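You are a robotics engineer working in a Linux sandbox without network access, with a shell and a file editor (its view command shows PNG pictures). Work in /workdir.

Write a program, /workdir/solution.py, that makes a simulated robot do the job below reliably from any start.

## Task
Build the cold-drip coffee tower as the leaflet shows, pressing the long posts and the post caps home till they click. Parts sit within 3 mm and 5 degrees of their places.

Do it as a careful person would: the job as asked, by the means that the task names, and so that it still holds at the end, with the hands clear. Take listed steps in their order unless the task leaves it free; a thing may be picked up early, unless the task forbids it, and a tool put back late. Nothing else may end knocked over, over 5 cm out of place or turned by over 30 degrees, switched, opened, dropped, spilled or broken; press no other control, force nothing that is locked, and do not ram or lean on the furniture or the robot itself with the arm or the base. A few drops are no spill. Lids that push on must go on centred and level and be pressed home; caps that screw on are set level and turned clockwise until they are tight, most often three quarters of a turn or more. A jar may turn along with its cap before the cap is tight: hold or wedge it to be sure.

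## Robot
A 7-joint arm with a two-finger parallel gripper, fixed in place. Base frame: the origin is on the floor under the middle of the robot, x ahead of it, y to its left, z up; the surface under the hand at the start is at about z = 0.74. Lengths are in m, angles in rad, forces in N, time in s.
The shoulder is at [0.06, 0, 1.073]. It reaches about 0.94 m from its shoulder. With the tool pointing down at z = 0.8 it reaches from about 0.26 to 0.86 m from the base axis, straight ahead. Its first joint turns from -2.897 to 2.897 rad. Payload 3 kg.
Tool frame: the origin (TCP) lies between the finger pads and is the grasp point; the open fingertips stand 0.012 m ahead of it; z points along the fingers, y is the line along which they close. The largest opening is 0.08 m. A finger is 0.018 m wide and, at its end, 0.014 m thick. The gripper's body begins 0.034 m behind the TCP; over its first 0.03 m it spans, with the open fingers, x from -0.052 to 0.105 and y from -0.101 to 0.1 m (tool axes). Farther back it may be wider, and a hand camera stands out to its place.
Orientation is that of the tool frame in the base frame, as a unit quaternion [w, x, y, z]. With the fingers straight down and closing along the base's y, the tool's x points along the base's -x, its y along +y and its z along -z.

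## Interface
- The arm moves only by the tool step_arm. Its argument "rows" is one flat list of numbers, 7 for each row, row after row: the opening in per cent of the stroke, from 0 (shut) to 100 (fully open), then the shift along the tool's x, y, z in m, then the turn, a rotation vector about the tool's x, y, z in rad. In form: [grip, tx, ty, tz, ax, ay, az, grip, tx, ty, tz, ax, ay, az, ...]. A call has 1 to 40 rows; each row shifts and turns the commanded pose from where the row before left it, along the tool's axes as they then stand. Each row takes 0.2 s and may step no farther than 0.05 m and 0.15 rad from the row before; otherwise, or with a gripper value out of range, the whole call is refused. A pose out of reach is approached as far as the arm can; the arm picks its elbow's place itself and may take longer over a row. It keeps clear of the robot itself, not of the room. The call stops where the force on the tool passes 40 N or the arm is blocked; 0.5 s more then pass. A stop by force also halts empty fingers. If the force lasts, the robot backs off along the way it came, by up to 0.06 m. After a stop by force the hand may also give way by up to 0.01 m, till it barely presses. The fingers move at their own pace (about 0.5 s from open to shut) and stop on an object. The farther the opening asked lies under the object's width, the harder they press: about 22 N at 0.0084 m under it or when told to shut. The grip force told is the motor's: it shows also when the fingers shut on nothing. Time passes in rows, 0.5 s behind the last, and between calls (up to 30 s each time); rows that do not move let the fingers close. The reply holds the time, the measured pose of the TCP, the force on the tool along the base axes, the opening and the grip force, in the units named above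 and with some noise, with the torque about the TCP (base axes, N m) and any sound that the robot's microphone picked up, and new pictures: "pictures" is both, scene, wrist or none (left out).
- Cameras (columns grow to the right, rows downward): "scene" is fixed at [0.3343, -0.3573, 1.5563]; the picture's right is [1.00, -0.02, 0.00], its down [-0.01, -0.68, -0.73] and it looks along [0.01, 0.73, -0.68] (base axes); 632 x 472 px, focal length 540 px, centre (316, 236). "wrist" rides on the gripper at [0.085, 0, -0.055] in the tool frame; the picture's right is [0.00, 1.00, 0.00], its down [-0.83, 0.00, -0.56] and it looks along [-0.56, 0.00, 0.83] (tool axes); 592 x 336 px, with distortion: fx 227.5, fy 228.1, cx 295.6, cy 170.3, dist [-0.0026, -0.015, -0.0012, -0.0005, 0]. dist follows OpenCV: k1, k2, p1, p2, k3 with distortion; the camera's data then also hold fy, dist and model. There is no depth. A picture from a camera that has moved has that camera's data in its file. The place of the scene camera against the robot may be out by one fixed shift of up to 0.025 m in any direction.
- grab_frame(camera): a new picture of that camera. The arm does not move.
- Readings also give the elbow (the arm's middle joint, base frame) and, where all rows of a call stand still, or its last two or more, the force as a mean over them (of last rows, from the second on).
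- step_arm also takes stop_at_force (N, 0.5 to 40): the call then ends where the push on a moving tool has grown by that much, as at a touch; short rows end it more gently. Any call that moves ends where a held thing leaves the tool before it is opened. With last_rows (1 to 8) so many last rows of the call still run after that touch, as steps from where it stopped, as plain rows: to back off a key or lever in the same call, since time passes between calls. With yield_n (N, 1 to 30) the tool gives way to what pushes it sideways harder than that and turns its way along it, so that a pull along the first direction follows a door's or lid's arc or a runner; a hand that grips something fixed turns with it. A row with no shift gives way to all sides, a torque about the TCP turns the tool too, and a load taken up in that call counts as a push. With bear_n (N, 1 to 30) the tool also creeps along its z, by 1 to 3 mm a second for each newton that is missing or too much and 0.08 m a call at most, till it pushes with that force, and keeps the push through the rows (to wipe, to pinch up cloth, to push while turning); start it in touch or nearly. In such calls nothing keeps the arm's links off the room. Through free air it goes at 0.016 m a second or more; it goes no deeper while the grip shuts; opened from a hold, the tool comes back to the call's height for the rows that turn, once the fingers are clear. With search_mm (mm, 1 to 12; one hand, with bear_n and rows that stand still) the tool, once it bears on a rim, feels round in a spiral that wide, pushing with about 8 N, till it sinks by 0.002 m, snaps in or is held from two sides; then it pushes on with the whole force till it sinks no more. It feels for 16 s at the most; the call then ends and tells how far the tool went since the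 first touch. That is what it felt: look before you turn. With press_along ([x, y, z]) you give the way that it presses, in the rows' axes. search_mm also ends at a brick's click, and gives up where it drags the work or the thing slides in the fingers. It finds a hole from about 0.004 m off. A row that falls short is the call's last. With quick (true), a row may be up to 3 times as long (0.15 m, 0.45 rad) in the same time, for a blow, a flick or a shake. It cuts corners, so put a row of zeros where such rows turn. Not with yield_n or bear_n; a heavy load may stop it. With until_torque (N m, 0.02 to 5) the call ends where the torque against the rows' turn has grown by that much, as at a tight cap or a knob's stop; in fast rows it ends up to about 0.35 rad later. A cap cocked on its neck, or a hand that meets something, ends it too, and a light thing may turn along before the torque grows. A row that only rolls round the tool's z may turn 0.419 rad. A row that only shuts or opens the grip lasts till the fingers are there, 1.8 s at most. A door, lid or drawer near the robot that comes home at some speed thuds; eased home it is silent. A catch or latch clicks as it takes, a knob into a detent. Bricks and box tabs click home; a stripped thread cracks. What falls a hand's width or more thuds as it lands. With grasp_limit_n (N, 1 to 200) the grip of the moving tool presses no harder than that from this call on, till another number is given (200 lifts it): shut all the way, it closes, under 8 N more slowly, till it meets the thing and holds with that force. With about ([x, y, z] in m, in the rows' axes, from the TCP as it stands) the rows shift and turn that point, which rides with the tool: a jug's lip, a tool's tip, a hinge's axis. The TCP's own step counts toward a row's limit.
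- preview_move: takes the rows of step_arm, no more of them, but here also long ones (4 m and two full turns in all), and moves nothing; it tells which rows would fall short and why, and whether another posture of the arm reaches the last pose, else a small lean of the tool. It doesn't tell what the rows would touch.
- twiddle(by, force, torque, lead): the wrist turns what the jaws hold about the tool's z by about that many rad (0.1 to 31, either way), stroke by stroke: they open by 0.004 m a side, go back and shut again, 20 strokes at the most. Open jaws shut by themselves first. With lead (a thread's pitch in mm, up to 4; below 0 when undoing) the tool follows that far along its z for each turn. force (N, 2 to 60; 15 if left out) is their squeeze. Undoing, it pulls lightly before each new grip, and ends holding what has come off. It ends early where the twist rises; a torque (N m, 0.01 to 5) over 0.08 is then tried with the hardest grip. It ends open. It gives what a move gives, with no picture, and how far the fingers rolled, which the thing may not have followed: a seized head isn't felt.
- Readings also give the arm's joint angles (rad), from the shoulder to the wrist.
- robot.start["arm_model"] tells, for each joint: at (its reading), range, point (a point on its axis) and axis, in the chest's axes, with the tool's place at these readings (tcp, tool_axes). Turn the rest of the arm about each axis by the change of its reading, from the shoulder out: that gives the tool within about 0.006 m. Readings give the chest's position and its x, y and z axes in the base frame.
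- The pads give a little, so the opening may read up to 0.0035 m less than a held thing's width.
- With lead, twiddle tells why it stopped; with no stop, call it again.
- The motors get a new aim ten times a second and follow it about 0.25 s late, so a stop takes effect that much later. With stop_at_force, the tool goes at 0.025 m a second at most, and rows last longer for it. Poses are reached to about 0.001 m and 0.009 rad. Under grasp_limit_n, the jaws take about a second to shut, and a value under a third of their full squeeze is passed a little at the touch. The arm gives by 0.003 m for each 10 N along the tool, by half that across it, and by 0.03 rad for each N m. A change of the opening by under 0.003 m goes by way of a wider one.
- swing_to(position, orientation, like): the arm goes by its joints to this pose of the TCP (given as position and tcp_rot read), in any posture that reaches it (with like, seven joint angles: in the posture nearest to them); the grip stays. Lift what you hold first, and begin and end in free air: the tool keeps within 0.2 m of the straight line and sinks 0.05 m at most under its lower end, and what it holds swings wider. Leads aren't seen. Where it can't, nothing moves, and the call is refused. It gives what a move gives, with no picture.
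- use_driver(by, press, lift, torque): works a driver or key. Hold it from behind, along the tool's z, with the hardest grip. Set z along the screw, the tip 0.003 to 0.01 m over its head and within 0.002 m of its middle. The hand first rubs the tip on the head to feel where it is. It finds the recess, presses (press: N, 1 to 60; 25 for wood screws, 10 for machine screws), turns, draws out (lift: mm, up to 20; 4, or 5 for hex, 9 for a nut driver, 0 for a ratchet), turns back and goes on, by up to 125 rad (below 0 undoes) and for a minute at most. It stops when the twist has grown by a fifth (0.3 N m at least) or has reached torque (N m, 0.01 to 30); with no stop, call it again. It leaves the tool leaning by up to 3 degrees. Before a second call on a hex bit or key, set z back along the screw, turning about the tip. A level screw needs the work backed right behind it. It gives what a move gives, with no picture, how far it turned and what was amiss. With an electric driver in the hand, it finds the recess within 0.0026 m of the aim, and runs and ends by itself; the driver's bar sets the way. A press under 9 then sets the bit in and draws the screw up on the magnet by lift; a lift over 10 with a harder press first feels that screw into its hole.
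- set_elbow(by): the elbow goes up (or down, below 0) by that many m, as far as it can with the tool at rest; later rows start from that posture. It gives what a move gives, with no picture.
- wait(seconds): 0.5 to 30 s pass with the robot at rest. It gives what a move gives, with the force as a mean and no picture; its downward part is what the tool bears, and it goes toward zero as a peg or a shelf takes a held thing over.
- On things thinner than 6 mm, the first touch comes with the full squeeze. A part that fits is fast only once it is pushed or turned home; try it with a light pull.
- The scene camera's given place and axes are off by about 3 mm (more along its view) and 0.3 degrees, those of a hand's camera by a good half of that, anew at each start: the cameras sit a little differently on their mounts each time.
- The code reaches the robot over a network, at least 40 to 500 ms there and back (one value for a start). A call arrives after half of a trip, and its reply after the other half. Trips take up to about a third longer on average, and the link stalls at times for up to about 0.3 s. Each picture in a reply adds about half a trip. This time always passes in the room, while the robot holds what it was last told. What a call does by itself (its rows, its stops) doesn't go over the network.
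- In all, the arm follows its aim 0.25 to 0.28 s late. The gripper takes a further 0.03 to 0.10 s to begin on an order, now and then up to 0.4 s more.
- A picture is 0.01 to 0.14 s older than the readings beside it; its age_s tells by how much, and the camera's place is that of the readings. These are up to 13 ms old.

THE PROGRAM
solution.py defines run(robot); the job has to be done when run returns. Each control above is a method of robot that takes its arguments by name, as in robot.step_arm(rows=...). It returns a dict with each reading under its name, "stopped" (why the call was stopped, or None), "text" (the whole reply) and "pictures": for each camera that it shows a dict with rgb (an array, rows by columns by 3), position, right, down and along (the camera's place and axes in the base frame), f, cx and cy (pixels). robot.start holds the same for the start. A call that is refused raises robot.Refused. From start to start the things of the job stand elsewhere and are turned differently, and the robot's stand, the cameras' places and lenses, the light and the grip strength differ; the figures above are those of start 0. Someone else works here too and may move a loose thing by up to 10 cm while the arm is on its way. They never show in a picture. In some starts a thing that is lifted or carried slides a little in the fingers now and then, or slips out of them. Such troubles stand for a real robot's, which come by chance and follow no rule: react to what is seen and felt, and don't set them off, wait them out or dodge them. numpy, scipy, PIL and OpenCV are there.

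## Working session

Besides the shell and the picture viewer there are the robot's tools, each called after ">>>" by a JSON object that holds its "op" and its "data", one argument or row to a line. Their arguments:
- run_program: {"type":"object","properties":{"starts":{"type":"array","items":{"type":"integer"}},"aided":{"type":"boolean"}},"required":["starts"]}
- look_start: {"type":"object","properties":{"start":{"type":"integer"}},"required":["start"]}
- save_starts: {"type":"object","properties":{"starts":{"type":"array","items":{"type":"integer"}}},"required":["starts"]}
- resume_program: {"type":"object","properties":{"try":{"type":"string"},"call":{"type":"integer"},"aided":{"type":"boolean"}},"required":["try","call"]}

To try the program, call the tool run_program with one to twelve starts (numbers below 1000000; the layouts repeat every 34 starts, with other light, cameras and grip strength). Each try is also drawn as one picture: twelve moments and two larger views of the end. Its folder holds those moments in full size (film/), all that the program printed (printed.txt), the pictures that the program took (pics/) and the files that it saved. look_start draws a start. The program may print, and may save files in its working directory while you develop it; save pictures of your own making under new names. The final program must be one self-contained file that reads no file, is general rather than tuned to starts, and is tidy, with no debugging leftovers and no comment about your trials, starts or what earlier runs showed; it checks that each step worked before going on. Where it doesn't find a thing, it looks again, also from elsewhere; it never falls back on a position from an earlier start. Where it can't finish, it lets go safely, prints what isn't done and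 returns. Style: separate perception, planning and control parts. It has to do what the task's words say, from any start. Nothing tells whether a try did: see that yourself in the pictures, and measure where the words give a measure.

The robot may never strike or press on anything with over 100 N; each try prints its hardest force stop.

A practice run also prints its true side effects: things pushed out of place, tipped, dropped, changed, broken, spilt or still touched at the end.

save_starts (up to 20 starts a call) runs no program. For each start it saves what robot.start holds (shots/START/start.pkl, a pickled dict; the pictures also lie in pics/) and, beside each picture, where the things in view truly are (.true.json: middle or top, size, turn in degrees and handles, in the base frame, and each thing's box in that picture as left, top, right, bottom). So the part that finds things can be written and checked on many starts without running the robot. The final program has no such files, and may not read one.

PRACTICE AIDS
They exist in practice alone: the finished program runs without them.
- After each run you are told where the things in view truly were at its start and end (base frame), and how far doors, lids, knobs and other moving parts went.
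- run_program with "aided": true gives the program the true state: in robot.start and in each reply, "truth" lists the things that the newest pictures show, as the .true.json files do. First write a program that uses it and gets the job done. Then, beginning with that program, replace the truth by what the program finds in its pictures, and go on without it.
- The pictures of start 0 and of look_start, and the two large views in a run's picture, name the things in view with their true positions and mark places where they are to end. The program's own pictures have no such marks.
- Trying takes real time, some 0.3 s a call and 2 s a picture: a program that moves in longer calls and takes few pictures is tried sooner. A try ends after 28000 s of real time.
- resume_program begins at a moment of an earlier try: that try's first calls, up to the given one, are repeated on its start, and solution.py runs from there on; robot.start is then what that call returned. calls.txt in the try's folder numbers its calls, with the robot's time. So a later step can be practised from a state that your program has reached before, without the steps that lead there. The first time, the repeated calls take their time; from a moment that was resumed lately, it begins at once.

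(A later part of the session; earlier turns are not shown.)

```bash
cd /workdir; cat src/a_geom.py src/b_shape.py src/c_kit.py
```

```text
"""Builds the cold-drip coffee tower in the order of its leaflet.

Sections: geometry, the kit, perception, planning, control, the job.
"""
from copy import copy
from dataclasses import dataclass, field, replace
from functools import cached_property

import cv2
import numpy as np
from scipy import ndimage
from scipy.spatial.transform import Rotation

# ============================================================== geometry

MM = 1e-3
DEG = np.pi / 180
UP = np.array([0.0, 0.0, 1.0])


def rotation(vector):
    return cv2.Rodrigues(np.asarray(vector, float))[0]


def turn_of(matrix):
    return Rotation.from_matrix(matrix).as_rotvec()


def unit(v):
    v = np.asarray(v, float)
    return v / np.maximum(np.linalg.norm(v, axis=-1, keepdims=True), 1e-12)


def norm(v):
    return float(np.linalg.norm(v))


def wrap(angle, period=2 * np.pi):
    return (angle + period / 2) % period - period / 2


def heading(angle):
    return np.array([np.cos(angle), np.sin(angle), 0.0])


def swing_between(a, b):
    """The least rotation that takes the unit vector a to b."""
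    axis = np.cross(a, b)
    return rotation(unit(axis) * np.arctan2(norm(axis), a @ b))


class Pose:
    """A rigid placement: rotation matrix R and origin p."""

    def __init__(self, p=(0, 0, 0), R=None):
        self.p = np.array(p, float)
        self.R = np.eye(3) if R is None else np.array(R, float)

    def __matmul__(self, other):
        return Pose(self.R @ other.p + self.p, self.R @ other.R)

    def __call__(self, points):
        return np.asarray(points) @ self.R.T + self.p

    def inverse(self):
        return Pose(-self.R.T @ self.p, self.R.T)

    def shifted(self, by):
        return Pose(self.p + by, self.R)

    def nudged(self, six):
        """Shifted and turned in its own axes."""
        return self @ Pose(six[:3], rotation(six[3:6]))

    @property
    def axis(self):
        return self.R[:, 2]

    @property
    def yaw(self):
        return float(np.arctan2(self.R[1, 0], self.R[0, 0]))

    @property
    def lean(self):
        return float(np.arccos(np.clip(self.R[2, 2], -1, 1)))


def standing(point, yaw=0.0):
    return Pose(point, rotation(UP * yaw))


def hand_down(yaw, pitch=0.0):
    """The tool pointing down, its camera looking toward yaw; a pitch above zero swings the fingers that way."""
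    return rotation(UP * yaw) @ rotation([0, -pitch, 0]) @ np.diag([-1.0, 1.0, -1.0])


def between(a, b, share):
    return Pose(a.p + share * (b.p - a.p), a.R @ rotation(share * turn_of(a.R.T @ b.R)))


def flat(v):
    return np.asarray(v) * [1, 1, 0]


# ============================================================== the kit

class Lathe:
    """A solid of revolution. Its section is a closed polygon of (radius, height) corners in mm, counter-clockwise.

    Its edges in a picture are its silhouettes and the rings at the corners listed in marks.
    """

    def __init__(self, section, marks=(), centre=(0, 0, 0), clear=False, hollow=False):
        self.corners = np.array(section, float) * MM
        self.marks, self.clear, self.hollow = marks, clear, hollow
        self.centre = np.array(centre, float) * MM
        sides = np.roll(self.corners, -1, 0) - self.corners
        self.normals = unit(np.c_[sides[:, 1], -sides[:, 0]])
        self.low, self.high = self.corners[:, 1].min(), self.corners[:, 1].max()
        self.radius = self.corners[:, 0].max()
        self.cell = 0.25 * MM
        cells = np.round((self.corners - [0, self.low]) / self.cell).astype(np.int32) + [0, 4]
        filled = np.zeros((cells[:, 1].max() + 5, cells[:, 0].max() + 5), np.uint8)
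        self.filled = cv2.erode(cv2.fillPoly(filled, [cells], 1), np.ones((3, 3), np.uint8)) > 0

    def hides(self, points, eye):
        """Which of the points lie behind this solid, seen from the eye."""
        if self.clear or self.hollow:
            return np.zeros(len(points), bool)
        start = points - self.centre
        ray = unit(eye - points)
        flat = np.maximum((ray[:, :2] ** 2).sum(1), 1e-9)
        mid = -(start[:, :2] * ray[:, :2]).sum(1) / flat
        half = np.sqrt(np.maximum(mid ** 2 - ((start[:, :2] ** 2).sum(1) - self.radius ** 2) / flat, 0))
        rise = np.where(np.abs(ray[:, 2]) < 1e-6, 1e-6, ray[:, 2])
        ends = np.sort([(self.low - start[:, 2]) / rise, (self.high - start[:, 2]) / rise], 0)
        first = np.maximum(np.maximum(mid - half, ends[0]), 0)
        last = np.minimum(np.minimum(mid + half, ends[1]), np.linalg.norm(eye - points, axis=1))
        hidden = np.zeros(len(points), bool)
        met = last > first
        along = first[met, None] + (last - first)[met, None] * np.linspace(0.02, 0.98, 24)
        path = start[met, None] + along[..., None] * ray[met, None]
        row = np.clip((path[..., 2] - self.low) / self.cell + 4.5, 0, self.filled.shape[0] - 1).astype(int)
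        col = np.clip(np.hypot(path[..., 0], path[..., 1]) / self.cell + 0.5, 0, self.filled.shape[1] - 1).astype(int)
        hidden[met] = self.filled[row, col].any(1)
        return hidden

    def edges(self, eye, spacing):
        """Points on the edges seen from the eye, their tangents and the outward directions there."""
        eye = eye - self.centre
        found = []
        for i, (r, z) in enumerate(self.corners):
            before, after = self.normals[i - 1], self.normals[i]
            r1, z1 = self.corners[(i + 1) % len(self.corners)]
            convex = before[0] * after[1] - before[1] * after[0] > 0
            if r > 0 and (i in self.marks or (convex and not self.hollow)):
                angle = np.linspace(0, 2 * np.pi, max(12, int(2 * np.pi * r / spacing)), endpoint=False)
                out = np.c_[np.cos(angle), np.sin(angle), 0 * angle]
                ring = r * out + z * UP
                facing = [((n[0] * out + n[1] * UP) * (eye - ring)).sum(1) > 0 for n in (before, after)]
                keep = facing[0] ^ facing[1]
                if i in self.marks:
                    keep = facing[0] | facing[1] | self.clear
                both = before + after
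                found.append((ring[keep], np.cross(UP, out)[keep], (both[0] * out + both[1] * UP)[keep]))
            if after[0] > 0.05 and max(r, r1) > 0 and not self.hollow:
                cosine = (r + after[1] / after[0] * (z - eye[2])) / max(np.hypot(*eye[:2]), 1e-9)
                if abs(cosine) < 1:
                    for side in (-1, 1):
                        out = heading(np.arctan2(eye[1], eye[0]) + side * np.arccos(cosine))
                        a, b = r * out + z * UP, r1 * out + z1 * UP
                        count = max(1, int(norm(np.cross(b - a, unit(eye - a))) / spacing))
                        line = a + (np.arange(count)[:, None] + 0.5) / count * (b - a)
                        found.append((line, np.tile(unit(b - a), (count, 1)),
                                      np.tile(after[0] * out + after[1] * UP, (count, 1))))
        points, tangents, outward = (np.vstack(column) for column in zip(*found))
        return points + self.centre, tangents, outward


def solid(*outer, **options):
    """A lathe that is filled up to its axis, from its outer corners, bottom to top."""
    return Lathe([*outer, (0, outer[-1][1]), (0, outer[0][1])], **options)


def bore(radius, top, centre):
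    """The mouth of a hole."""
    return Lathe([(radius + 1, top), (radius, top), (radius, top - 1)], marks=(1,), centre=centre, hollow=True)


@dataclass(eq=False)
class Kind:
    """One sort of part. Its measures are in mm, heights counted from its foot.

    rings are circles (radius, height) that stand out in a picture from above, and
    patches are areas (inner radius, outer radius, height, tint) of a known colour.
    """
    name: str
    count: int
    lathes: list
    patches: list
    rings: list = ()
    usual: float = 0    # the score that its rings and patches usually reach
    raised: float = 0   # how far its foot stands over the table before it is used
    width: float = 0    # its width where the fingers hold it
    hold: float = 0     # how low the fingertips may reach on it
    entry: float = 0    # how deep it sinks into its seat

    @property
    def height(self):
        return max(lathe.high for lathe in self.lathes)

    @property
    def radius(self):
        return max(lathe.radius for lathe in self.lathes)


# Tints against the white table: lightness, red over blue, and green over both, as logarithms.
WALNUT, CORK, BRASS = (-1.22, 0.47, -0.04), (-0.47, 0.57, 0.05), (-0.6, 0.9, 0.25)
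BLACK, STEEL, MESH = (-1.5, -0.06, -0.02), (-0.59, -0.05, -0.01), (-0.24, 0.04, 0.01)
GLASS, DEEP_GLASS, COLLAR = (-0.22, -0.05, 0.02), (-0.41, -0.04, 0.02), (-1.0, -0.04, 0.0)

SOCKETS = np.array([66 * heading(k * 120 * DEG) for k in range(3)])

BASE = Kind('tower base', 1,
            [Lathe([(84, 3), (84, 22), (39.8, 22), (39.8, 17), (0, 17), (0, 3)]), *(bore(5.1, 22, s) for s in SOCKETS)],
            rings=[(84, 20), (39, 20)], usual=0.55, patches=[(44, 78, 20, WALNUT), (0, 34, 20, CORK)])
SHELF = Kind('round shelf', 2,
             [Lathe([(84, 0), (84, 12), (28.3, 12), (28.3, 0)]), *(bore(5.7, 12, s) for s in SOCKETS)],
             rings=[(84, 8), (28, 8)], usual=0.68, patches=[(34, 78, 8, WALNUT)], width=55.7, hold=2.5, entry=25)
LONG_POST = Kind('long post', 3,
                 [solid((3.8, 0), (5, 1.5), (5, 13), (10, 13), (10, 164), (5, 164), (5, 187), (3.3, 189))],
                 patches=[(0, 5, 45, WALNUT), (0, 5, 95, WALNUT), (0, 5, 155, WALNUT)],
                 raised=5, width=10, hold=165, entry=13)
SHORT_POST = Kind('short post', 3,
                  [solid((10, 0), (10, 16), (10, 106), (5, 106), (5, 127), (3.3, 129), marks=(1,))],
                  patches=[(0, 5, 32, WALNUT), (0, 5, 82, WALNUT)],
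                  raised=18, width=10, hold=108, entry=13)
NEEDLE = Kind('valve needle', 1, [solid((1, 0), (2.5, 6), (2.5, 107), (8, 107), (8, 127))],
              patches=[(0, 5, 116, BRASS)], raised=4, width=16, hold=109, entry=107)
CAP = Kind('post cap', 3, [solid((10, 0), (10, 16.4), (5.1, 22))],
           rings=[(10, 8)], usual=0.25, patches=[(0, 7, 8, BRASS)], width=20, hold=3, entry=11)
FILTER = Kind('filter disc', 1, [solid((21, 0), (22, 1.5), (22, 5), (2.5, 5), (2.5, 44), (7, 44), (7, 57.5))],
              rings=[(22, 4), (7, 50)], usual=0.26, patches=[(8, 18, 4, MESH)], width=14, hold=51, entry=67)
SHOWER_LID = Kind('shower lid', 1,
                  [Lathe([(22, 0), (23, 1.5), (23, 7), (28, 7), (28, 19), (25, 19), (21, 3), (0, 3), (0, 0)], marks=(5,))],
                  rings=[(24.5, 20)], usual=0.55, patches=[(0, 20, 14, STEEL)], width=56, hold=8, entry=7)
FUNNEL_LID = Kind('funnel lid', 1, [solid((20, 0), (22, 2), (22, 8), (27.8, 8), (27.8, 19), (26.8, 20))],
                  rings=[(28, 14)], usual=0.65, patches=[(0, 23, 14, BLACK)], width=55, hold=9, entry=8)
FLASK_LID = Kind('flask lid', 1, [solid((20, 0), (22, 2), (22, 8), (28.8, 8), (28.8, 19), (27.8, 20)), bore(4.5, 20, (0, 0, 0))],
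                 rings=[(29, 14)], usual=0.62, patches=[(7, 24, 14, WALNUT)], width=57, hold=9, entry=8)
CARAFE = Kind('glass carafe', 1,
              [solid((36, 0), (38.8, 3), (38.8, 52), (32, 70), (25.8, 86.3), (25.8, 105), marks=(5,), clear=True)],
              rings=[(38, 4), (38.8, 50), (25, 100)], usual=0.35, patches=[(0, 30, 50, GLASS)], width=51.6, hold=91, entry=5)
CYLINDER = Kind('grounds cylinder', 1,
                [Lathe([(34, 17.6), (34, 25.3), (27.6, 25.3), (27.6, 17.6)]),
                 solid((27.5, 25.3), (27.5, 74.6), marks=(1,), clear=True)],
                rings=[(34, 20), (27, 75)], usual=0.33, patches=[(28, 33, 20, COLLAR), (0, 20, 50, DEEP_GLASS)],
                width=55, hold=58, entry=17.5)
FLASK = Kind('water flask', 1,
             [Lathe([(34.1, 15.3), (34.1, 21), (27.5, 21), (27.5, 15.3)]),
              solid((27.7, 21), (33.5, 27), (41.2, 38), (45.7, 48), (45.5, 58), (44.1, 68), (36.4, 78), (27.2, 87.7),
                    (27.2, 104.6), marks=(8,), clear=True)],
             rings=[(34, 20), (45.7, 50), (26.5, 100)], usual=0.26, patches=[(0, 38, 50, GLASS)], width=54.4, hold=90, entry=15.3)

KINDS = [BASE, SHELF, LONG_POST, SHORT_POST, FLASK, CARAFE, CYLINDER,
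         FUNNEL_LID, FLASK_LID, SHOWER_LID, FILTER, NEEDLE, CAP]
RACK_SLOTS = [(LONG_POST, -38, 56), (LONG_POST, 22, 56), (LONG_POST, 82, 56),
              (SHORT_POST, -56, 0), (SHORT_POST, 0, 0), (SHORT_POST, 56, 0), (NEEDLE, 109, 0)]
RACK_TOP = np.array([(u, v, 18) for u in np.linspace(-60, 115, 8) for v in (-6, 27, 60)])
TABLE = 0.74
STROKE = 0.08


@dataclass(eq=False)
class Part:
    kind: Kind
    pose: Pose          # of its foot
    slot: tuple = None  # its place in the rack, while it stands there


def racked(rack, slots):
    return [Part(kind, rack @ Pose(np.array([u, v, kind.raised]) * MM), (kind, u, v)) for kind, u, v in slots]


@dataclass
class Step:
    """One line of the leaflet: a kind goes on the part that guides it, its foot that many mm over the table."""
    kind: Kind
    guide: Kind
    height: float
    socket: bool = False
    clicks: bool = False
    drop: float = 0     # how far over its seat the fingertips reach the rim of the guide


LEAFLET = [*[Step(LONG_POST, BASE, 9.5, socket=True, clicks=True)] * 3,
           Step(CARAFE, BASE, 17.4),
           Step(FUNNEL_LID, CARAFE, 114.2),
           Step(SHELF, LONG_POST, 172),
           Step(CYLINDER, SHELF, 166.5),
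           Step(FILTER, CYLINDER, 174, drop=16.5),
           Step(SHOWER_LID, CYLINDER, 234.5),
           *[Step(SHORT_POST, SHELF, 184, socket=True)] * 3,
           Step(SHELF, SHORT_POST, 290),
           *[Step(CAP, SHELF, 302, socket=True, clicks=True)] * 3,
           Step(FLASK, SHELF, 286.7),
           Step(FLASK_LID, FLASK, 383.3),
           Step(NEEDLE, FLASK_LID, 296.3)]
```

```bash
cd /workdir; cat src/g_arm.py src/h_job.py
```

```text
# ============================================================== control

class Trouble(Exception):
    """A step did not work."""


class Dropped(Trouble):
    """The part has left the fingers."""


class Arm:
    """Moves the tool, and keeps track of what it was told and of what it felt and heard."""

    def __init__(self, robot):
        self.robot = robot
        self.heard = []
        self.note(robot.start)
        self.aim = self.tool
        self.jaws = STROKE

    def note(self, reply):
        self.reply = reply
        w, x, y, z = reply['tcp_rot']
        self.tool = Pose(reply['position'], Rotation.from_quat([x, y, z, w]).as_matrix())
        self.force = np.array(reply.get('mean force', reply['contact_force']))
        self.opening = reply['grip_width']
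        for line in reply['text'].splitlines():
            if line.startswith('heard:'):
                self.heard += line[6:].replace(',', ' ').split()

    def send(self, poses, **options):
        """One call with a row for each pose. Tells whether it ended at a touch that was asked for."""
        rows = []
        for last, pose in zip([self.aim] + poses, poses):
            step = last.inverse() @ pose
            rows += [100 * self.jaws / STROKE, *step.p, *turn_of(step.R)]
        self.note(self.robot.step_arm(rows=[float(number) for number in rows], **options))
        began, self.aim = self.aim, poses[-1]
        stopped = self.reply['stopped']
        if stopped and 'as was asked' in self.reply['text']:
            way = unit(self.aim.p - began.p)
            self.aim = Pose(began.p + way * (way @ (self.tool.p - began.p)), began.R)
            return True
        if stopped or 'out of reach' in self.reply['text']:
            self.aim = self.tool
            if 'left the tool' in self.reply['text']:
                raise Dropped('the part slipped out of the fingers')
            raise Trouble(f'the arm was stopped ({stopped or "out of reach"})')
        return False

    def steps(self, poses, stride):
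        steps = []
        for last, pose in zip([self.aim] + poses, poses):
            count = int(max(norm(pose.p - last.p) / stride, norm(turn_of(last.R.T @ pose.R)) / 0.14)) + 1
            steps += [between(last, pose, (k + 1) / count) for k in range(count)]
        return steps

    def move(self, *poses, stride=0.04, rest=0, **options):
        """Goes through the poses in free air."""
        steps = self.steps(list(poses), stride) + [poses[-1]] * rest
        while len(steps) > 40:
            self.send(steps[:30])
            steps = steps[30:]
        self.send(steps, **options)

    def feel(self, shift, force, stride=0.002):
        """Goes straight on, slowly, until the shift is made or the tool meets that force. Tells whether it did."""
        steps = self.steps([self.aim.shifted(shift)], stride) if norm(shift) > 0.5 * MM else []
        return any(self.send(steps[k:k + 40], stop_at_force=force) for k in range(0, len(steps), 40))

    def correct(self, pose, share=1.0):
        """Makes the move that the readings show to be left to a pose nearby, or a share of it."""
        self.move(Pose(self.aim.p + share * (pose.p - self.tool.p),
                       rotation(share * turn_of(pose.R @ self.tool.R.T)) @ self.aim.R), stride=0.02, rest=1)

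    def settle_at(self, pose, tolerance):
        for share in (1.0, 0.7, 0.6, 0.5):
            left = pose.p - self.tool.p
            if norm(left * [1, 1, 0.5]) < tolerance and norm(turn_of(pose.R @ self.tool.R.T)) < 0.008:
                break
            self.correct(pose, share)

    def set_jaws(self, opening):
        self.jaws = min(opening, STROKE)
        self.send([self.aim])

    def picture(self, *poses, stride=0.04):
        """What the hand camera shows once the tool has gone through the poses and come to rest."""
        self.move(*(poses or [self.aim]), stride=stride, rest=3 if poses else 0, pictures='wrist')
        return self.reply['pictures']['wrist']


# ============================================================== the job

LOOK_HEIGHT = 15 * MM
CLOSE_REACHES = (12, 8, 5, 3, 2, 1.5)
TOUCH, CLICK_FORCES = 3.5, (9, 15)
HOPS = np.array([(0, 0), (2, 0), (-2, 0), (0, 2), (0, -2), (4, 0), (-4, 0)]) * MM
ATTEMPTS = 4


class Missing(Trouble):
    """A part is not where it was last seen."""

    def __init__(self, part):
        super().__init__(f'the {part.kind.name} is not where it was')
        self.part = part


class Builder:
    def __init__(self, robot):
        self.arm, self.bench = Arm(robot), Bench()
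        self.scene = View(robot.start['pictures']['scene'])
        self.correction = np.zeros(6)
        self.slots = list(RACK_SLOTS)
        self.held = None
        self.way = None

    # ---------------------------------------------------------- getting about

    def load(self):
        balls = fingers(self.arm.jaws if self.held is None else self.arm.opening)
        return balls if self.held is None else np.vstack([balls, carried(self.held.kind, self.held.pose)])

    def raised(self, pose, margin):
        """The pose, as much higher as it takes for the arm and its load to be clear of everything."""
        balls = np.vstack([robot_balls(pose), placed(self.load(), pose)])
        return pose.shifted(rise_needed(balls, obstacles(self.bench), margin) * UP)

    def travel(self, goal):
        """Goes up, across and down to the goal, feeling its way on the last stretch."""
        poses = route(self.arm.aim, goal, obstacles(self.bench), self.load())
        if poses is None:
            raise Trouble('the arm has no clear way')
        self.arm.move(poses[0], *poses[:-1])
        if self.arm.feel(goal.p - self.arm.aim.p, 5, stride=0.005):
            raise Trouble('the hand met something on its way down')

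    # ---------------------------------------------------------- looking

    def view(self, *poses):
        view = View(self.arm.picture(*poses), self.arm.tool, self.arm.opening)
        view.camera = view.given.nudged(self.correction)
        return view

    def views_from(self, poses):
        """A view from each pose, or from over it. Poses that the arm cannot get to are left out."""
        self.arm.jaws = 4 * MM
        views = []
        for pose in poses:
            way = route(self.arm.aim, self.raised(within_reach(pose), 0.04), obstacles(self.bench), self.load())
            if way:
                views.append(self.view(way[0], *way))
        return views

    def find_base(self):
        """Roughly where the base is: from the scene camera, or else by looking round."""
        guesses = Chart([self.scene], SHOULDER, 0.9).guesses(BASE, 1)
        ahead = azimuth(self.arm.tool.p)
        for turn in (0, -70, 70):
            if not guesses:
                views = self.views_from(survey_poses(polar(0.55, ahead + turn * DEG, TABLE))[0])
                guesses = Chart(views, SHOULDER, 0.9).guesses(BASE, 1)
        if not guesses:
            raise Trouble('the tower base is nowhere to be seen')
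        return guesses[0][0]

    def survey(self):
        """Looks over the whole table, calibrates the hand camera on the base, and finds the parts."""
        middle = self.find_base()
        near, between_rows, far = survey_poses(middle)
        views = self.views_from(near + between_rows)
        twins = self.views_from([pose.nudged([0, shift, 0, 0, 0, 0]) for pose in far for shift in (-0.015, 0.015)])
        views += twins[::2]
        seen = views
        for _ in range(ATTEMPTS):
            middle = next((point for point, _ in Chart(seen, middle, 0.25).guesses(BASE, 1)), middle)
            seen = self.views_from(poses_round(middle, 0.24))
            base = Part(BASE, standing(middle))
            base.pose = standing(middle, socket_yaw(seen, base))
            self.correction, base.pose, fit = calibrate(seen + best_views(views, base, 4), base)
            if fit.support > 0.6:
                break
        else:
            raise Trouble('the tower base could not be measured')
        for view in views + twins + seen:
            view.camera = view.given.nudged(self.correction)
        self.bench.tower = [base]
        self.bench.take_in(Chart(views + seen, middle, 0.7), self.slots)
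        self.bench.clutter = clutter_in(zip(twins[::2], twins[1::2]), self.bench.parts)
        self.search(views + seen)
        self.bench.clutter = clutter_in(zip(twins[::2], twins[1::2]), self.bench.parts)
        self.bench.spots = [flat(part.pose.p) + TABLE * UP for part in self.bench.parts]

    def search(self, views=(), near=None):
        """Looks for whatever is missing: near a point first, then over the whole table from two sides."""
        middle = self.bench.tower[0].pose.p
        if near is not None and self.bench.missing():
            self.bench.take_in(Chart(self.views_from(poses_round(near, 0.26)), near, 0.25), self.slots)
        views = list(views)
        for turned in (np.pi, 0.0):
            if self.bench.missing():
                views += self.views_from([pose for row in survey_poses(middle, turned) for pose in row])
                self.bench.take_in(Chart(views, middle, 0.7), self.slots)

    def measure_tower(self, view):
        """Follows the tower if it has slid a little. Tells whether it was seen."""
        held = [Part(self.held.kind, view.tool @ self.held.pose)] if self.held else []
        motion, fit = locate([view], self.bench.tower, self.bench.loose + held, 2 * MM, 0.02, CLOSE_REACHES[1:])
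        if fit.support > 0.4:
            self.bench.move_tower(motion)
        return fit.support > 0.4

    # ---------------------------------------------------------- handling

    def take(self, way):
        """Looks at the part once more from just over it, grips it and lifts it."""
        part, kind, arm = way.part, way.part.kind, self.arm
        over = (kind.height - kind.hold * MM + LOOK_HEIGHT) * UP
        arm.jaws = kind.width * MM + 2 * JAW_GAP
        self.travel(way.take.on(kind, part.pose.p).shifted(over))
        motion, fit = locate([self.view()], [part], self.bench.parts, 4 * MM, 0.03 * (kind is SHELF), CLOSE_REACHES)
        if fit.support < 0.45:
            raise Missing(part)
        part.pose = motion @ part.pose
        way.take.yaw += motion.yaw
        tool = way.take.on(kind, part.pose.p)
        arm.correct(tool.shifted(over))
        if arm.feel(-over, TOUCH, stride=0.005):
            arm.move(tool.shifted(over))
            raise Missing(part)
        arm.settle_at(tool, 1.0 * MM)
        arm.set_jaws(0)
        if abs(arm.opening - (kind.width - 0.8) * MM) > 2.5 * MM:
            arm.set_jaws(kind.width * MM + 2 * JAW_GAP)
            arm.move(tool.shifted(over), stride=0.01)
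            raise Missing(part)
        self.held, self.way = Part(kind, arm.tool.inverse() @ part.pose), way
        self.bench.loose.remove(part)
        self.slots = [slot for slot in self.slots if slot != part.slot]
        view = self.view(*(arm.aim.shifted(rise * MM * UP) for rise in (4, 10, 18, 30)))
        self.held.pose = locate_in_hand(view, kind, self.held.pose)

    def upright_at(self, goal, grip):
        """The tool's pose, near that grip, at which the held part stands upright at the goal."""
        grasp, R = self.held.pose, hand_down(grip.yaw, grip.pitch)
        R = swing_between(R @ grasp.axis, UP) @ R
        if self.held.kind is SHELF:
            R = rotation(UP * wrap(goal.yaw - Pose(R=R @ grasp.R).yaw, 120 * DEG)) @ R
        return Pose(goal.p - R @ grasp.p, R)

    def height_over(self, goal):
        return (self.arm.tool @ self.held.pose).p[2] - goal.p[2]

    def lower_into(self, goal, grip, entry):
        """Lowers the held part to the goal. Where it lands on a rim, it is lifted and tried a little to the side."""
        tool = self.upright_at(goal, grip)
        for along, across in HOPS:
            self.arm.settle_at(tool.shifted((entry + 4 * MM) * UP + along * heading(grip.yaw)
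                                            + across * heading(grip.yaw + np.pi / 2)), 0.6 * MM)
            self.arm.feel(-(entry + 8 * MM) * UP, TOUCH)
            if self.height_over(goal) < max(entry - 3 * MM, 2.5 * MM):
                return
            self.arm.move(self.arm.aim.shifted(4 * MM * UP))
        raise Trouble(f'the {self.held.kind.name} does not go in')

    def press_home(self, goal, clicks_before):
        for force in CLICK_FORCES:
            self.arm.feel(-(self.height_over(goal) + 5 * MM) * UP, force, stride=0.001)
            if self.arm.heard.count('snap') > clicks_before:
                return
        raise Trouble(f'the {self.held.kind.name} does not click')

    def let_go(self):
        """Opens the fingers and draws them up off the part. Returns the part where it was left."""
        kind, arm = self.held.kind, self.arm
        pose = arm.tool @ self.held.pose
        self.held = None
        arm.set_jaws(kind.width * MM + 2 * RELEASE_GAP)
        rise = kind.height - kind.hold * MM + 0.01
        arm.move(arm.aim.shifted(rise * UP), arm.aim.shifted(np.clip(headroom(arm.aim), rise, rise + 0.035) * UP), stride=0.01)
        return Part(kind, standing(pose.p, pose.yaw))

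    def fit(self, step, way):
        """Brings the held part over the tower, measures both, and puts it in."""
        kind, arm = step.kind, self.arm
        entry = (kind.entry - step.drop) * MM
        hover = self.upright_at(way.goal, way.put).shifted((entry + HOVER) * UP)
        aside = -2 * way.put.side * RING_GRIP * hover.R[:, 1]
        self.travel(self.raised(within_reach(hover.shifted(aside)), 0.02))
        view = self.view()
        self.held.pose = locate_in_hand(view, kind, self.held.pose)
        if not self.measure_tower(view):
            raise Trouble('the tower is not where it was')
        seat = min(seats(step, self.bench.tower), key=lambda pose: norm(pose.p - way.goal.p))
        goal, grip = seat.shifted(step.drop * MM * UP), replace(way.put, yaw=way.put.yaw + seat.yaw - way.goal.yaw)
        hover = self.upright_at(goal, grip).shifted((entry + HOVER) * UP)
        down = max(arm.tool.p[2] - hover.p[2], 0) * UP
        arm.correct(hover.shifted(down))
        if arm.feel(-down, TOUCH, stride=0.005):
            raise Trouble(f'the {kind.name} met something on its way down')
        clicks = arm.heard.count('snap')
        self.lower_into(goal, grip, entry)
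        if step.clicks:
            self.press_home(goal, clicks)
        if self.height_over(goal) > 2.5 * MM:
            raise Trouble(f'the {kind.name} does not go all the way down')
        part = self.let_go()
        part.pose = standing(seat.p, part.pose.yaw)
        self.bench.tower.append(part)
        view = self.view()
        self.measure_tower(view)
        motion, fit = locate([view], [part], self.bench.parts, 1.5 * MM, 0.01 * (kind is SHELF))
        part.pose = motion @ part.pose

    def set_down(self, goal, grip, slot=None):
        """Stands the held part on the table, or back in its slot of the rack."""
        entry = 14 * MM if slot else 0.0
        self.travel(self.upright_at(goal, grip).shifted((entry + HOVER) * UP))
        self.held.pose = locate_in_hand(self.view(), self.held.kind, self.held.pose)
        self.lower_into(goal, grip, entry)
        part = self.let_go()
        self.bench.loose.append(Part(part.kind, standing(flat(part.pose.p) + goal.p[2] * UP, part.pose.yaw), slot))
        self.slots += [slot] if slot else []

    # ---------------------------------------------------------- the steps

    def move_aside(self, part):
        way = best_transfer(part, free_spots(part, self.bench), self.bench)
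        if way:
            self.take(way)
            self.set_down(way.goal, way.put)

    def add(self, step):
        way = plan_step(step, self.bench)
        if way is None:
            for part in [part for part in self.bench.loose if part.kind is step.kind][:1]:
                self.move_aside(part)
            way = plan_step(step, self.bench)
        if way is None:
            raise Trouble(f'there is no {step.kind.name} that the hand can bring')
        self.take(way)
        self.fit(step, way)

    def persist(self, action, *arguments):
        for _ in range(ATTEMPTS):
            try:
                return action(*arguments)
            except Missing as trouble:
                print(trouble)
                self.bench.loose.remove(trouble.part)
                self.search(near=trouble.part.pose.p)
        raise Trouble('too many attempts')

    def build(self):
        self.survey()
        for part in stranded(LEAFLET, self.bench):
            self.move_aside(part)
        for step in LEAFLET:
            self.persist(self.add, step)
        self.travel(Pose(polar(0.35, azimuth(self.bench.tower[0].pose.p) + 40 * DEG, 1.2),
                         hand_down(azimuth(self.bench.tower[0].pose.p) + 40 * DEG)))


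def run(robot):
    builder = Builder(robot)
    try:
        builder.build()
    except Trouble as trouble:
        print(f'Not done: {trouble}')
```

```bash
cd /workdir; cat src/d_view.py src/e_find.py
```

```text
# ============================================================== perception

class View:
    """A picture with its camera. A hand camera's view also knows the tool's pose and the fingers in it."""

    def __init__(self, picture, tool=None, opening=None):
        left, _, right = np.linalg.svd(np.array([picture['right'], picture['down'], picture['along']]).T)
        self.given = Pose(picture['position'], left @ right)
        self.camera = self.given
        self.tool, self.opening = tool, opening
        self.focal = np.array([picture['f'], picture.get('fy', picture['f'])])
        self.middle = np.array([picture['cx'], picture['cy']])
        self.dist = np.array(picture.get('dist', np.zeros(5)), float)
        self.rgb = np.asarray(picture['rgb']).astype(np.float32)
        self.light = cv2.GaussianBlur((self.rgb / 255) ** 1.7, (0, 0), 0.7)
        self.usable = np.zeros(self.rgb.shape[:2], np.uint8)
        self.usable[3:-3, 3:-3] = 1
        if tool is not None:
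            self.mask_fingers()

    @cached_property
    def tint(self):
        """Each pixel's colour against the white of the table."""
        colours = self.rgb[self.usable > 0]
        level = colours.sum(1)
        white = np.median(colours[level >= np.percentile(level, 75)], 0)
        ratio = np.log((cv2.GaussianBlur(self.rgb, (0, 0), 0.8) + 1) / (white + 1))
        return (ratio @ np.array([[1 / 3, 1, -0.5], [1 / 3, 0, 1], [1 / 3, -1, -0.5]])).astype(np.float32)

    def mask_fingers(self):
        to_camera = self.given.inverse() @ self.tool
        pad = [(x, y, z) for x in (-11, 11) for y in (-0.5, 16) for z in (-8, 14)]
        shank = [(x, y, z) for x in (-12, 12) for y, z in ((8, -4), (17, -4), (12, -22), (29, -22), (12, -40), (29, -40))]
        for side in (-1, 1):
            for piece in (pad, shank):
                corners = (np.array(piece) * MM + [0, self.opening / 2, 0]) * [1, side, 1]
                hull = cv2.convexHull(self.pixels(to_camera(corners)).round().astype(np.int32))
                cv2.fillConvexPoly(self.usable, hull, 0)

    def pixels(self, q):
        """Pixels of points given in the camera's axes. Points far outside the field land outside the picture."""
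        xy = q[..., :2] / np.maximum(q[..., 2:], 1e-3)
        x, y = xy[..., 0], xy[..., 1]
        r = np.minimum(x * x + y * y, 3.0)
        k1, k2, p1, p2, k3 = self.dist
        gain = 1 + r * (k1 + r * (k2 + r * k3))
        inside = x * x + y * y < 3.0
        bent = np.stack([x * gain + inside * (2 * p1 * x * y + p2 * (r + 2 * x * x)),
                         y * gain + inside * (2 * p2 * x * y + p1 * (r + 2 * y * y))], -1)
        return bent * self.focal + self.middle

    def project(self, points):
        return self.pixels(self.camera.inverse()(points))

    def rays(self, pixels):
        matrix = np.array([[self.focal[0], 0, self.middle[0]], [0, self.focal[1], self.middle[1]], [0, 0, 1]])
        xy = cv2.undistortPoints(np.array(pixels, float).reshape(-1, 1, 2), matrix, self.dist)[:, 0]
        return unit(np.c_[xy, np.ones(len(xy))] @ self.camera.R.T)

    def sees(self, pixels):
        return sample(self.usable, pixels, cv2.INTER_NEAREST) > 0


def sample(image, pixels, how=cv2.INTER_LINEAR):
    """The image's values at an array of pixels of any shape."""
    flat = np.clip(pixels.reshape(-1, 2), -1e4, 1e4).astype(np.float32)
    count = len(flat)
    grid = np.resize(flat, (count // 1024 + 1, 1024, 2)) if count else np.zeros((1, 1, 2), np.float32)
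    values = cv2.remap(image, grid, None, how)
    return values.reshape(-1, *image.shape[2:])[:count].reshape(*pixels.shape[:-1], *image.shape[2:])


@dataclass
class Trace:
    """A shape's expected edge points in one view, and where the picture has an edge near each."""
    points: np.ndarray
    normals: np.ndarray
    pixels: np.ndarray
    found: np.ndarray = None
    strength: np.ndarray = None


def outline(view, lathes, in_camera, screens=(), gap=2.5):
    """The visible edge points of lathes that have the given pose in the camera's axes.

    screens are pairs (lathes, pose in the camera's axes) of other things that may stand in front.
    """
    eye = in_camera.inverse().p
    spacing = gap * max(norm(eye - lathes[0].centre - UP * lathes[0].high / 2), 0.06) / view.focal[0]
    points, tangents, outward = (np.vstack(c) for c in zip(*(lathe.edges(eye, spacing) for lathe in lathes)))
    keep = view.sees(view.pixels(in_camera(points)))
    for lathe in lathes:
        keep[keep] = ~lathe.hides(points[keep], eye)
    for others, pose in screens:
        there = pose.inverse()
        for lathe in others:
            keep[keep] = ~lathe.hides((there @ in_camera)(points[keep]), there.p)
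    points, tangents, outward = points[keep], tangents[keep], outward[keep]
    pixels = view.pixels(in_camera(points))
    along = unit(view.pixels(in_camera(points + 1e-4 * tangents)) - pixels)
    normals = np.c_[along[:, 1], -along[:, 0]]
    flip = ((view.pixels(in_camera(points + 1e-4 * outward)) - pixels) * normals).sum(1) < 0
    normals[flip] *= -1
    return Trace(points, normals, pixels)


def match_edges(view, trace, reach):
    """Finds the clearest edge across each point of the trace, within reach pixels."""
    steps = np.arange(-reach - 1.5, reach + 1.51, 0.5)
    along = trace.normals[:, ::-1] * [1, -1]
    spots = trace.pixels[:, None] + steps[:, None] * trace.normals[:, None]
    profile = sum(sample(view.light, spots + k * along[:, None], cv2.INTER_CUBIC) for k in (-0.8, 0.8)) / 2
    level = 1.2 * (np.maximum(profile.mean(1, keepdims=True), 0) + 0.03) ** 0.7
    slope = np.linalg.norm((profile[:, 4:] - profile[:, :-4]) / level, axis=2)
    slope *= view.sees(spots[:, 4:]) & view.sees(spots[:, :-4])
    middle, offsets = slope[:, 1:-1], steps[3:-3]
    peak = (middle >= slope[:, :-2]) & (middle > slope[:, 2:]) & (slope[:, :-2] > 0) & (slope[:, 2:] > 0)
    best = np.argmax(peak * np.sqrt(middle) * np.exp(-0.5 * (offsets / reach) ** 2), 1)
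    rows = np.arange(len(best))
    a, b, c = (slope[rows, best + k] for k in range(3))
    offset = offsets[best] + 0.25 * (a - c) / np.minimum(a - 2 * b + c, -1e-9) * peak[rows, best]
    trace.found = trace.pixels + offset[:, None] * trace.normals
    trace.strength = b * peak[rows, best]


@dataclass
class Fit:
    x: np.ndarray
    support: float
    count: int
    spread: np.ndarray
    traces: list = field(default_factory=list)


FAINT_EDGE = 0.035


def fit_edges(sightings, sigma, reaches):
    """Finds the parameters for which modelled edges lie on the pictures' edges.

    A sighting is (view, lathes, placing, screens); placing(x) is the lathes' pose in the camera's axes.
    sigma is the spread expected of each parameter. One more, by how much the edges look too far out, is added.
    """
    sigma = np.append(sigma, 0.5)
    x = np.zeros(len(sigma))

    def misses(x):
        return np.concatenate([((view.pixels(placing(x[:-1])(t.points)) - t.found) * t.normals).sum(1) + x[-1]
                               for (view, _, placing, _), t in zip(sightings, traces)])

    for reach in reaches:
        traces = [outline(view, lathes, placing(x[:-1]), screens) for view, lathes, placing, screens in sightings]
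        if sum(len(t.points) for t in traces) < 8:
            return Fit(x[:-1], 0.0, 0, sigma[:-1])
        for (view, *_), trace in zip(sightings, traces):
            trace.pixels += x[-1] * trace.normals
            match_edges(view, trace, reach)
        strength = np.concatenate([t.strength for t in traces])
        trust = np.clip((strength - FAINT_EDGE) / 0.15, 0, 1)
        miss = misses(x)
        slopes = np.array([(misses(x + 1e-3 * step) - miss) / 1e-3 for step in np.diag(sigma)]).T
        move = np.zeros(len(x))
        for scale in np.geomspace(reach, max(0.25 * reach, 0.45), 5):
            weight = trust / (1 + ((miss + slopes @ move) / scale) ** 2) ** 2
            normal = slopes.T @ (weight[:, None] * slopes) + np.eye(len(x))
            move = -np.linalg.solve(normal, slopes.T @ (weight * miss) + x / sigma)
        x = x + move * sigma
    good = (np.abs(miss + slopes @ move) < 1.0) & (strength > FAINT_EDGE)
    spread = np.sqrt(np.diag(np.linalg.inv(normal))) * sigma
    return Fit(x[:-1], float(good.mean()), len(good), spread[:-1], traces)


def likeness(tints, tint):
    """How well colours agree with a tint, from 0 to 1. Dark and strong colours vary more."""
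    chroma = 0.03 + 0.025 * abs(tint[0]) + 0.15 * abs(tint[1])
    spread = np.float32([0.12 + 0.2 * abs(tint[0]), chroma, 0.8 * chroma])
    return np.exp(-0.5 * (((tints - np.float32(tint)) / spread) ** 2).sum(-1))


class Chart:
    """Several views laid onto level planes over one square of the table, to find the parts standing there."""
    CELL = 2 * MM

    def __init__(self, views, middle, half):
        self.views = views
        self.size = 4 * int(half / self.CELL / 2)
        self.corner = flat(middle) - (self.size - 1) / 2 * self.CELL * np.array([1, 1, 0])
        self.layers = {}

    def layer(self, height):
        """For one plane: each view's pixels and weights, and the sums of the weights and of the edges' directions."""
        if height not in self.layers:
            steps = (np.arange(self.size // 4) * 4 + 1.5) * self.CELL
            x, y = np.meshgrid(steps, steps)
            points = self.corner + np.dstack([x, y, 0 * x + TABLE + height * MM])
            laid, cover, edges = [], 0, 0
            for view in self.views:
                steep = unit(view.camera.p - points)[..., 2].clip(0) ** 3
                grown = cv2.resize(np.dstack([view.project(points).clip(-1e4, 1e4), steep]).astype(np.float32),
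                                   (self.size, self.size))
                pixels = grown[..., :2].copy()
                weight = grown[..., 2] * cv2.erode(cv2.remap(view.usable, pixels, None, cv2.INTER_NEAREST), None)
                light = cv2.remap(view.tint[..., 0], pixels, None, cv2.INTER_LINEAR)
                slope = cv2.Sobel(light, cv2.CV_32F, 1, 0) + 1j * cv2.Sobel(light, cv2.CV_32F, 0, 1)
                edges = edges + weight * slope ** 2 / (np.abs(slope) ** 2 + 0.03)
                cover = cover + weight
                laid.append((view, pixels, weight))
            self.layers[height] = laid, cover, edges
        return self.layers[height]

    def offsets(self, radius):
        steps = np.arange(-int(radius * MM / self.CELL) - 3, int(radius * MM / self.CELL) + 4) * self.CELL / MM
        return steps[None] + 1j * steps[:, None]

    def roundness(self, radius, height):
        _, cover, edges = self.layer(height)
        offsets = self.offsets(radius)
        ring = np.exp(-0.5 * ((np.abs(offsets) - radius) / 1.5) ** 2)
        ring /= ring.sum()
        turned = ring * np.exp(2j * np.angle(offsets))
        agreement = cv2.filter2D(edges.real.copy(), -1, turned.real) + cv2.filter2D(edges.imag.copy(), -1, turned.imag)
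        return agreement.clip(0) / (cv2.filter2D(cover, -1, ring) + 0.1)

    def coloured(self, inner, outer, height, tint):
        laid, cover, _ = self.layer(height)
        alike = sum(weight * cv2.remap(likeness(view.tint, tint), pixels, None, cv2.INTER_LINEAR)
                    for view, pixels, weight in laid)
        distance = np.abs(self.offsets(outer))
        area = ((distance >= inner) & (distance <= outer)).astype(np.float32)
        area /= area.sum()
        return cv2.filter2D(alike, -1, area).clip(0) / (cv2.filter2D(cover, -1, area) + 0.05)

    def colour(self, kind):
        return np.prod([self.coloured(inner, outer, height + kind.raised, tint)
                        for inner, outer, height, tint in kind.patches], 0) ** (1 / len(kind.patches))

    def point(self, row, column):
        return self.corner + [column * self.CELL, row * self.CELL, TABLE]

    def guesses(self, kind, most):
        """The likeliest places of a kind on the table, the best first, each with its share of the usual score."""
        shape = np.mean([self.roundness(radius, height) for radius, height in kind.rings], 0)
        score = shape * self.colour(kind) / kind.usual
        rows, columns = np.nonzero((score == ndimage.maximum_filter(score, 9)) & (score > 0.3))
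        best = np.argsort(-score[rows, columns])[:most]
        return [(self.point(rows[i], columns[i]), float(score[rows[i], columns[i]])) for i in best]

    def rack_guesses(self, slots, most):
        """The likeliest poses of a rack in which these slots (kind, u, v) are filled."""
        maps = {kind: np.sqrt(self.colour(kind)) for kind in {kind for kind, _, _ in slots}}
        guesses = []
        for yaw in np.arange(0, 360, 2) * DEG:
            cells = np.round(standing((0, 0, 0), yaw)([(u, v, 0) for _, u, v in slots]) * MM / self.CELL).astype(int)
            score = sum(np.roll(maps[kind], (-y, -x), (0, 1)) for (kind, _, _), (x, y, _) in zip(slots, cells))
            guesses.append((score.max(), standing(self.point(*np.unravel_index(score.argmax(), score.shape)), yaw)))
        scores = np.array([score for score, _ in guesses])
        best = np.argsort(-scores * (scores == ndimage.maximum_filter1d(scores, 9, mode='wrap')))[:most]
        return [guesses[i][1] for i in best]


def best_views(views, part, most):
    """The views that show a part whole and from nearest."""
    rim = [part.kind.radius * heading(angle) + z * UP for angle in range(6) for z in (0, part.kind.height)]
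    merits = [view.sees(view.project(part.pose(rim))).mean() ** 2 / norm(view.camera.p - part.pose.p) for view in views]
    return [views[i] for i in np.argsort(merits)[::-1][:most] if merits[i] > 0]


def socket_yaw(views, part):
    """The turn of a base or shelf, from where its three sockets break the wood's colour."""
    angles = np.arange(120) * 3 * DEG
    circle = part.pose.p + part.kind.height * UP + norm(SOCKETS[0]) * MM * np.array([heading(a) for a in angles])
    total = 0
    for view in views:
        pixels = view.project(circle)
        tints = sample(view.tint, pixels)
        odd = np.linalg.norm(tints - np.median(tints, 0), axis=1).clip(0, 0.6) * view.sees(pixels)
        total = total + ndimage.gaussian_filter1d(odd, 1, mode='wrap') - ndimage.gaussian_filter1d(odd, 4, mode='wrap')
    return angles[np.argmax(total.reshape(3, -1).sum(0))]


def screens_for(view, part, others):
    """The other parts that may hide some of this one, each with its pose in the camera's axes."""
    to_camera = view.camera.inverse()
    middles = [other.pose(UP * other.kind.height / 2) - view.camera.p for other in [part, *others]]
    widths = [np.arctan2(np.hypot(other.kind.radius, other.kind.height / 2), 0.8 * norm(middle))
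              for other, middle in zip([part, *others], middles)]
    return [(other.kind.lathes, to_camera @ other.pose) for other, middle, width in zip(others, middles[1:], widths[1:])
            if other is not part and unit(middle) @ unit(middles[0]) > np.cos(width + widths[0])]


def locate(views, parts, others=(), spread=4 * MM, swivel=0.0, reaches=(6, 4, 3, 2, 1.5)):
    """Shifts and turns the parts together, level, until they match the views. Returns that motion and the fit."""
    pivot = standing(np.mean([part.pose.p for part in parts], 0))

    def motion(x):
        return pivot.nudged([x[0], x[1], 0, 0, 0, x[2]]) @ pivot.inverse()

    def placing(view, part):
        return lambda x: view.camera.inverse() @ motion(x) @ part.pose

    sightings = [(view, part.kind.lathes, placing(view, part), screens_for(view, part, [*parts, *others]))
                 for view in views for part in parts]
    fit = fit_edges(sightings, [spread, spread, swivel + 1e-6], reaches)
    return motion(fit.x), fit


def overlaps(part, others):
    return any(norm(flat(part.pose.p - other.pose.p)) < part.kind.radius + other.kind.radius - 6 * MM for other in others)


def identify(chart, wanted, known):
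    """As many of the wanted kinds as can be found standing on the table, apart from the parts already known."""
    candidates = []
    for kind in dict.fromkeys(wanted):
        for point, score in chart.guesses(kind, wanted.count(kind) + 8):
            part = Part(kind, standing(point))
            views = best_views(chart.views, part, 4)
            if views and not overlaps(part, known):
                turns = kind in (BASE, SHELF)
                part.pose = standing(point, socket_yaw(views, part) if turns else 0.0)
                motion, fit = locate(views, [part], known, swivel=0.05 * turns, reaches=(3, 2, 1.5))
                if fit.support > 0.55:
                    candidates.append((fit.support + 0.3 * min(score, 1), Part(kind, motion @ part.pose)))
    found = []
    for merit, part in sorted(candidates, key=lambda candidate: -candidate[0]):
        taken = sum(other.kind is part.kind for other in found)
        if merit > 0.85 and taken < wanted.count(part.kind) and not overlaps(part, found):
            found.append(part)
    return found


def identify_rack(chart, slots, known):
    """The pose of the rack with these slots filled, or None."""
    best, support = None, 0.6
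    for rack in chart.rack_guesses(slots, 3):
        parts = racked(rack, slots)
        views = best_views(chart.views, parts[len(parts) // 2], 4)
        if views and not any(overlaps(part, known) for part in parts):
            motion, fit = locate(views, parts, known, swivel=0.04, reaches=(4, 3, 2, 1.5))
            if fit.support > support:
                best, support = motion @ rack, fit.support
    return best


def fit_in_hand(view, kind, grasp, spread, reaches):
    tool = view.camera.inverse() @ view.tool
    axes = Pose(R=grasp.R)

    def moved(x):
        return axes.nudged(x) @ axes.inverse() @ grasp

    fit = fit_edges([(view, kind.lathes, lambda x: tool @ moved(x), ())],
                    [*spread, 0.02 if kind is SHELF else 1e-6], reaches)
    return moved(fit.x), fit


def locate_in_hand(view, kind, grasp):
    """Where a held part is in the tool's axes, starting from the grasp last known."""
    firm, firm_fit = fit_in_hand(view, kind, grasp, [1 * MM, 1 * MM, 0.2 * MM, 0.006, 0.006], (6, 4, 3, 2, 1.5))
    slid, slid_fit = fit_in_hand(view, kind, grasp, [3 * MM, 3 * MM, 5 * MM, 0.04, 0.04], (20, 14, 10, 7, 5, 3, 2, 1.5))
    return slid if slid_fit.support > firm_fit.support + 0.1 else firm


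def calibrate(views, base):
    """Finds how the hand camera really sits, from views of the base from all sides. Returns that and the base's pose."""
    def pose(x):
        return base.pose.nudged([x[0], x[1], 0, 0, 0, x[2]])

    def placing(view):
        return lambda x: view.given.nudged(x[3:]).inverse() @ pose(x)

    fit = fit_edges([(view, BASE.lathes, placing(view), ()) for view in views],
                    [4 * MM, 4 * MM, 0.05] + [3 * MM] * 3 + [0.005] * 3, (6, 4, 3, 2, 1.5, 1.5))
    return fit.x[3:], pose(fit.x), fit


def standing_points(first, second):
    """Points of the room, from corners that two nearby views have in common."""
    before, after = (view.rgb.mean(2).astype(np.uint8) for view in (first, second))
    corners = cv2.goodFeaturesToTrack(before, 800, 0.02, 4, mask=cv2.erode(first.usable, np.ones((13, 13))))
    if corners is None:
        return np.zeros((0, 3))
    rays = first.rays(corners)
    guess = second.project(first.camera.p + 0.3 * rays).astype(np.float32)[:, None]
    tracking = dict(winSize=(13, 13), maxLevel=2, flags=cv2.OPTFLOW_USE_INITIAL_FLOW)
    there, tracked, _ = cv2.calcOpticalFlowPyrLK(before, after, corners, guess.copy(), **tracking)
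    back = cv2.calcOpticalFlowPyrLK(after, before, there, there - (guess - corners), **tracking)[0]
    others = second.rays(there)
    normal = np.cross(rays, others)
    depth = (np.cross(second.camera.p - first.camera.p, others) * normal).sum(1) / ((normal ** 2).sum(1) + 1e-12)
    points = first.camera.p + depth[:, None] * rays
    sound = (tracked[:, 0] > 0) & second.sees(there[:, 0]) & (np.linalg.norm(back - corners, axis=2)[:, 0] < 0.5)
    return points[sound & (depth > 0.05) & (np.linalg.norm(second.project(points) - there[:, 0], axis=1) < 0.7)]


def clutter_in(pairs, parts):
    """Whatever else stands up from the table, such as the leaflet, as thin columns (x, y, top, radius)."""
    points = np.vstack([standing_points(*pair) for pair in pairs])
    keep = (points[:, 2] > TABLE + 0.02) & (points[:, 2] < TABLE + 0.3)
    for part in parts:
        keep &= np.hypot(*(points - part.pose.p)[:, :2].T) > part.kind.radius + 0.025
    points = points[keep]
    points = points[(np.linalg.norm(points[:, None] - points, axis=2) < 0.03).sum(1) > 4]
    points = points[np.argsort(-points[:, 2])]
    points = points[np.unique(np.round(points[:, :2] / 0.02), axis=0, return_index=True)[1]]
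    return np.c_[points, np.full(len(points), 0.012)]


class Bench:
    """What is known to stand on the table: the loose parts, the tower from its base up, and other things."""

    def __init__(self):
        self.loose, self.tower = [], []
        self.rack = None
        self.clutter = np.zeros((0, 4))
        self.spots = []

    @property
    def parts(self):
        return self.tower + self.loose

    def missing(self):
        return [kind for kind in KINDS for _ in range(kind.count - sum(part.kind is kind for part in self.parts))]

    def take_in(self, chart, slots):
        """Adds the missing parts that the chart shows. slots are those of the rack that should be filled."""
        if any(kind.raised for kind in self.missing()) and slots:
            others = [part for part in self.loose if not part.slot]
            rack = identify_rack(chart, slots, self.tower + others)
            if rack:
                self.rack, self.loose = rack, others + racked(rack, slots)
        self.loose += identify(chart, [kind for kind in self.missing() if not kind.raised], self.parts)

    def move_tower(self, motion):
        for part in self.tower:
            part.pose = motion @ part.pose
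```

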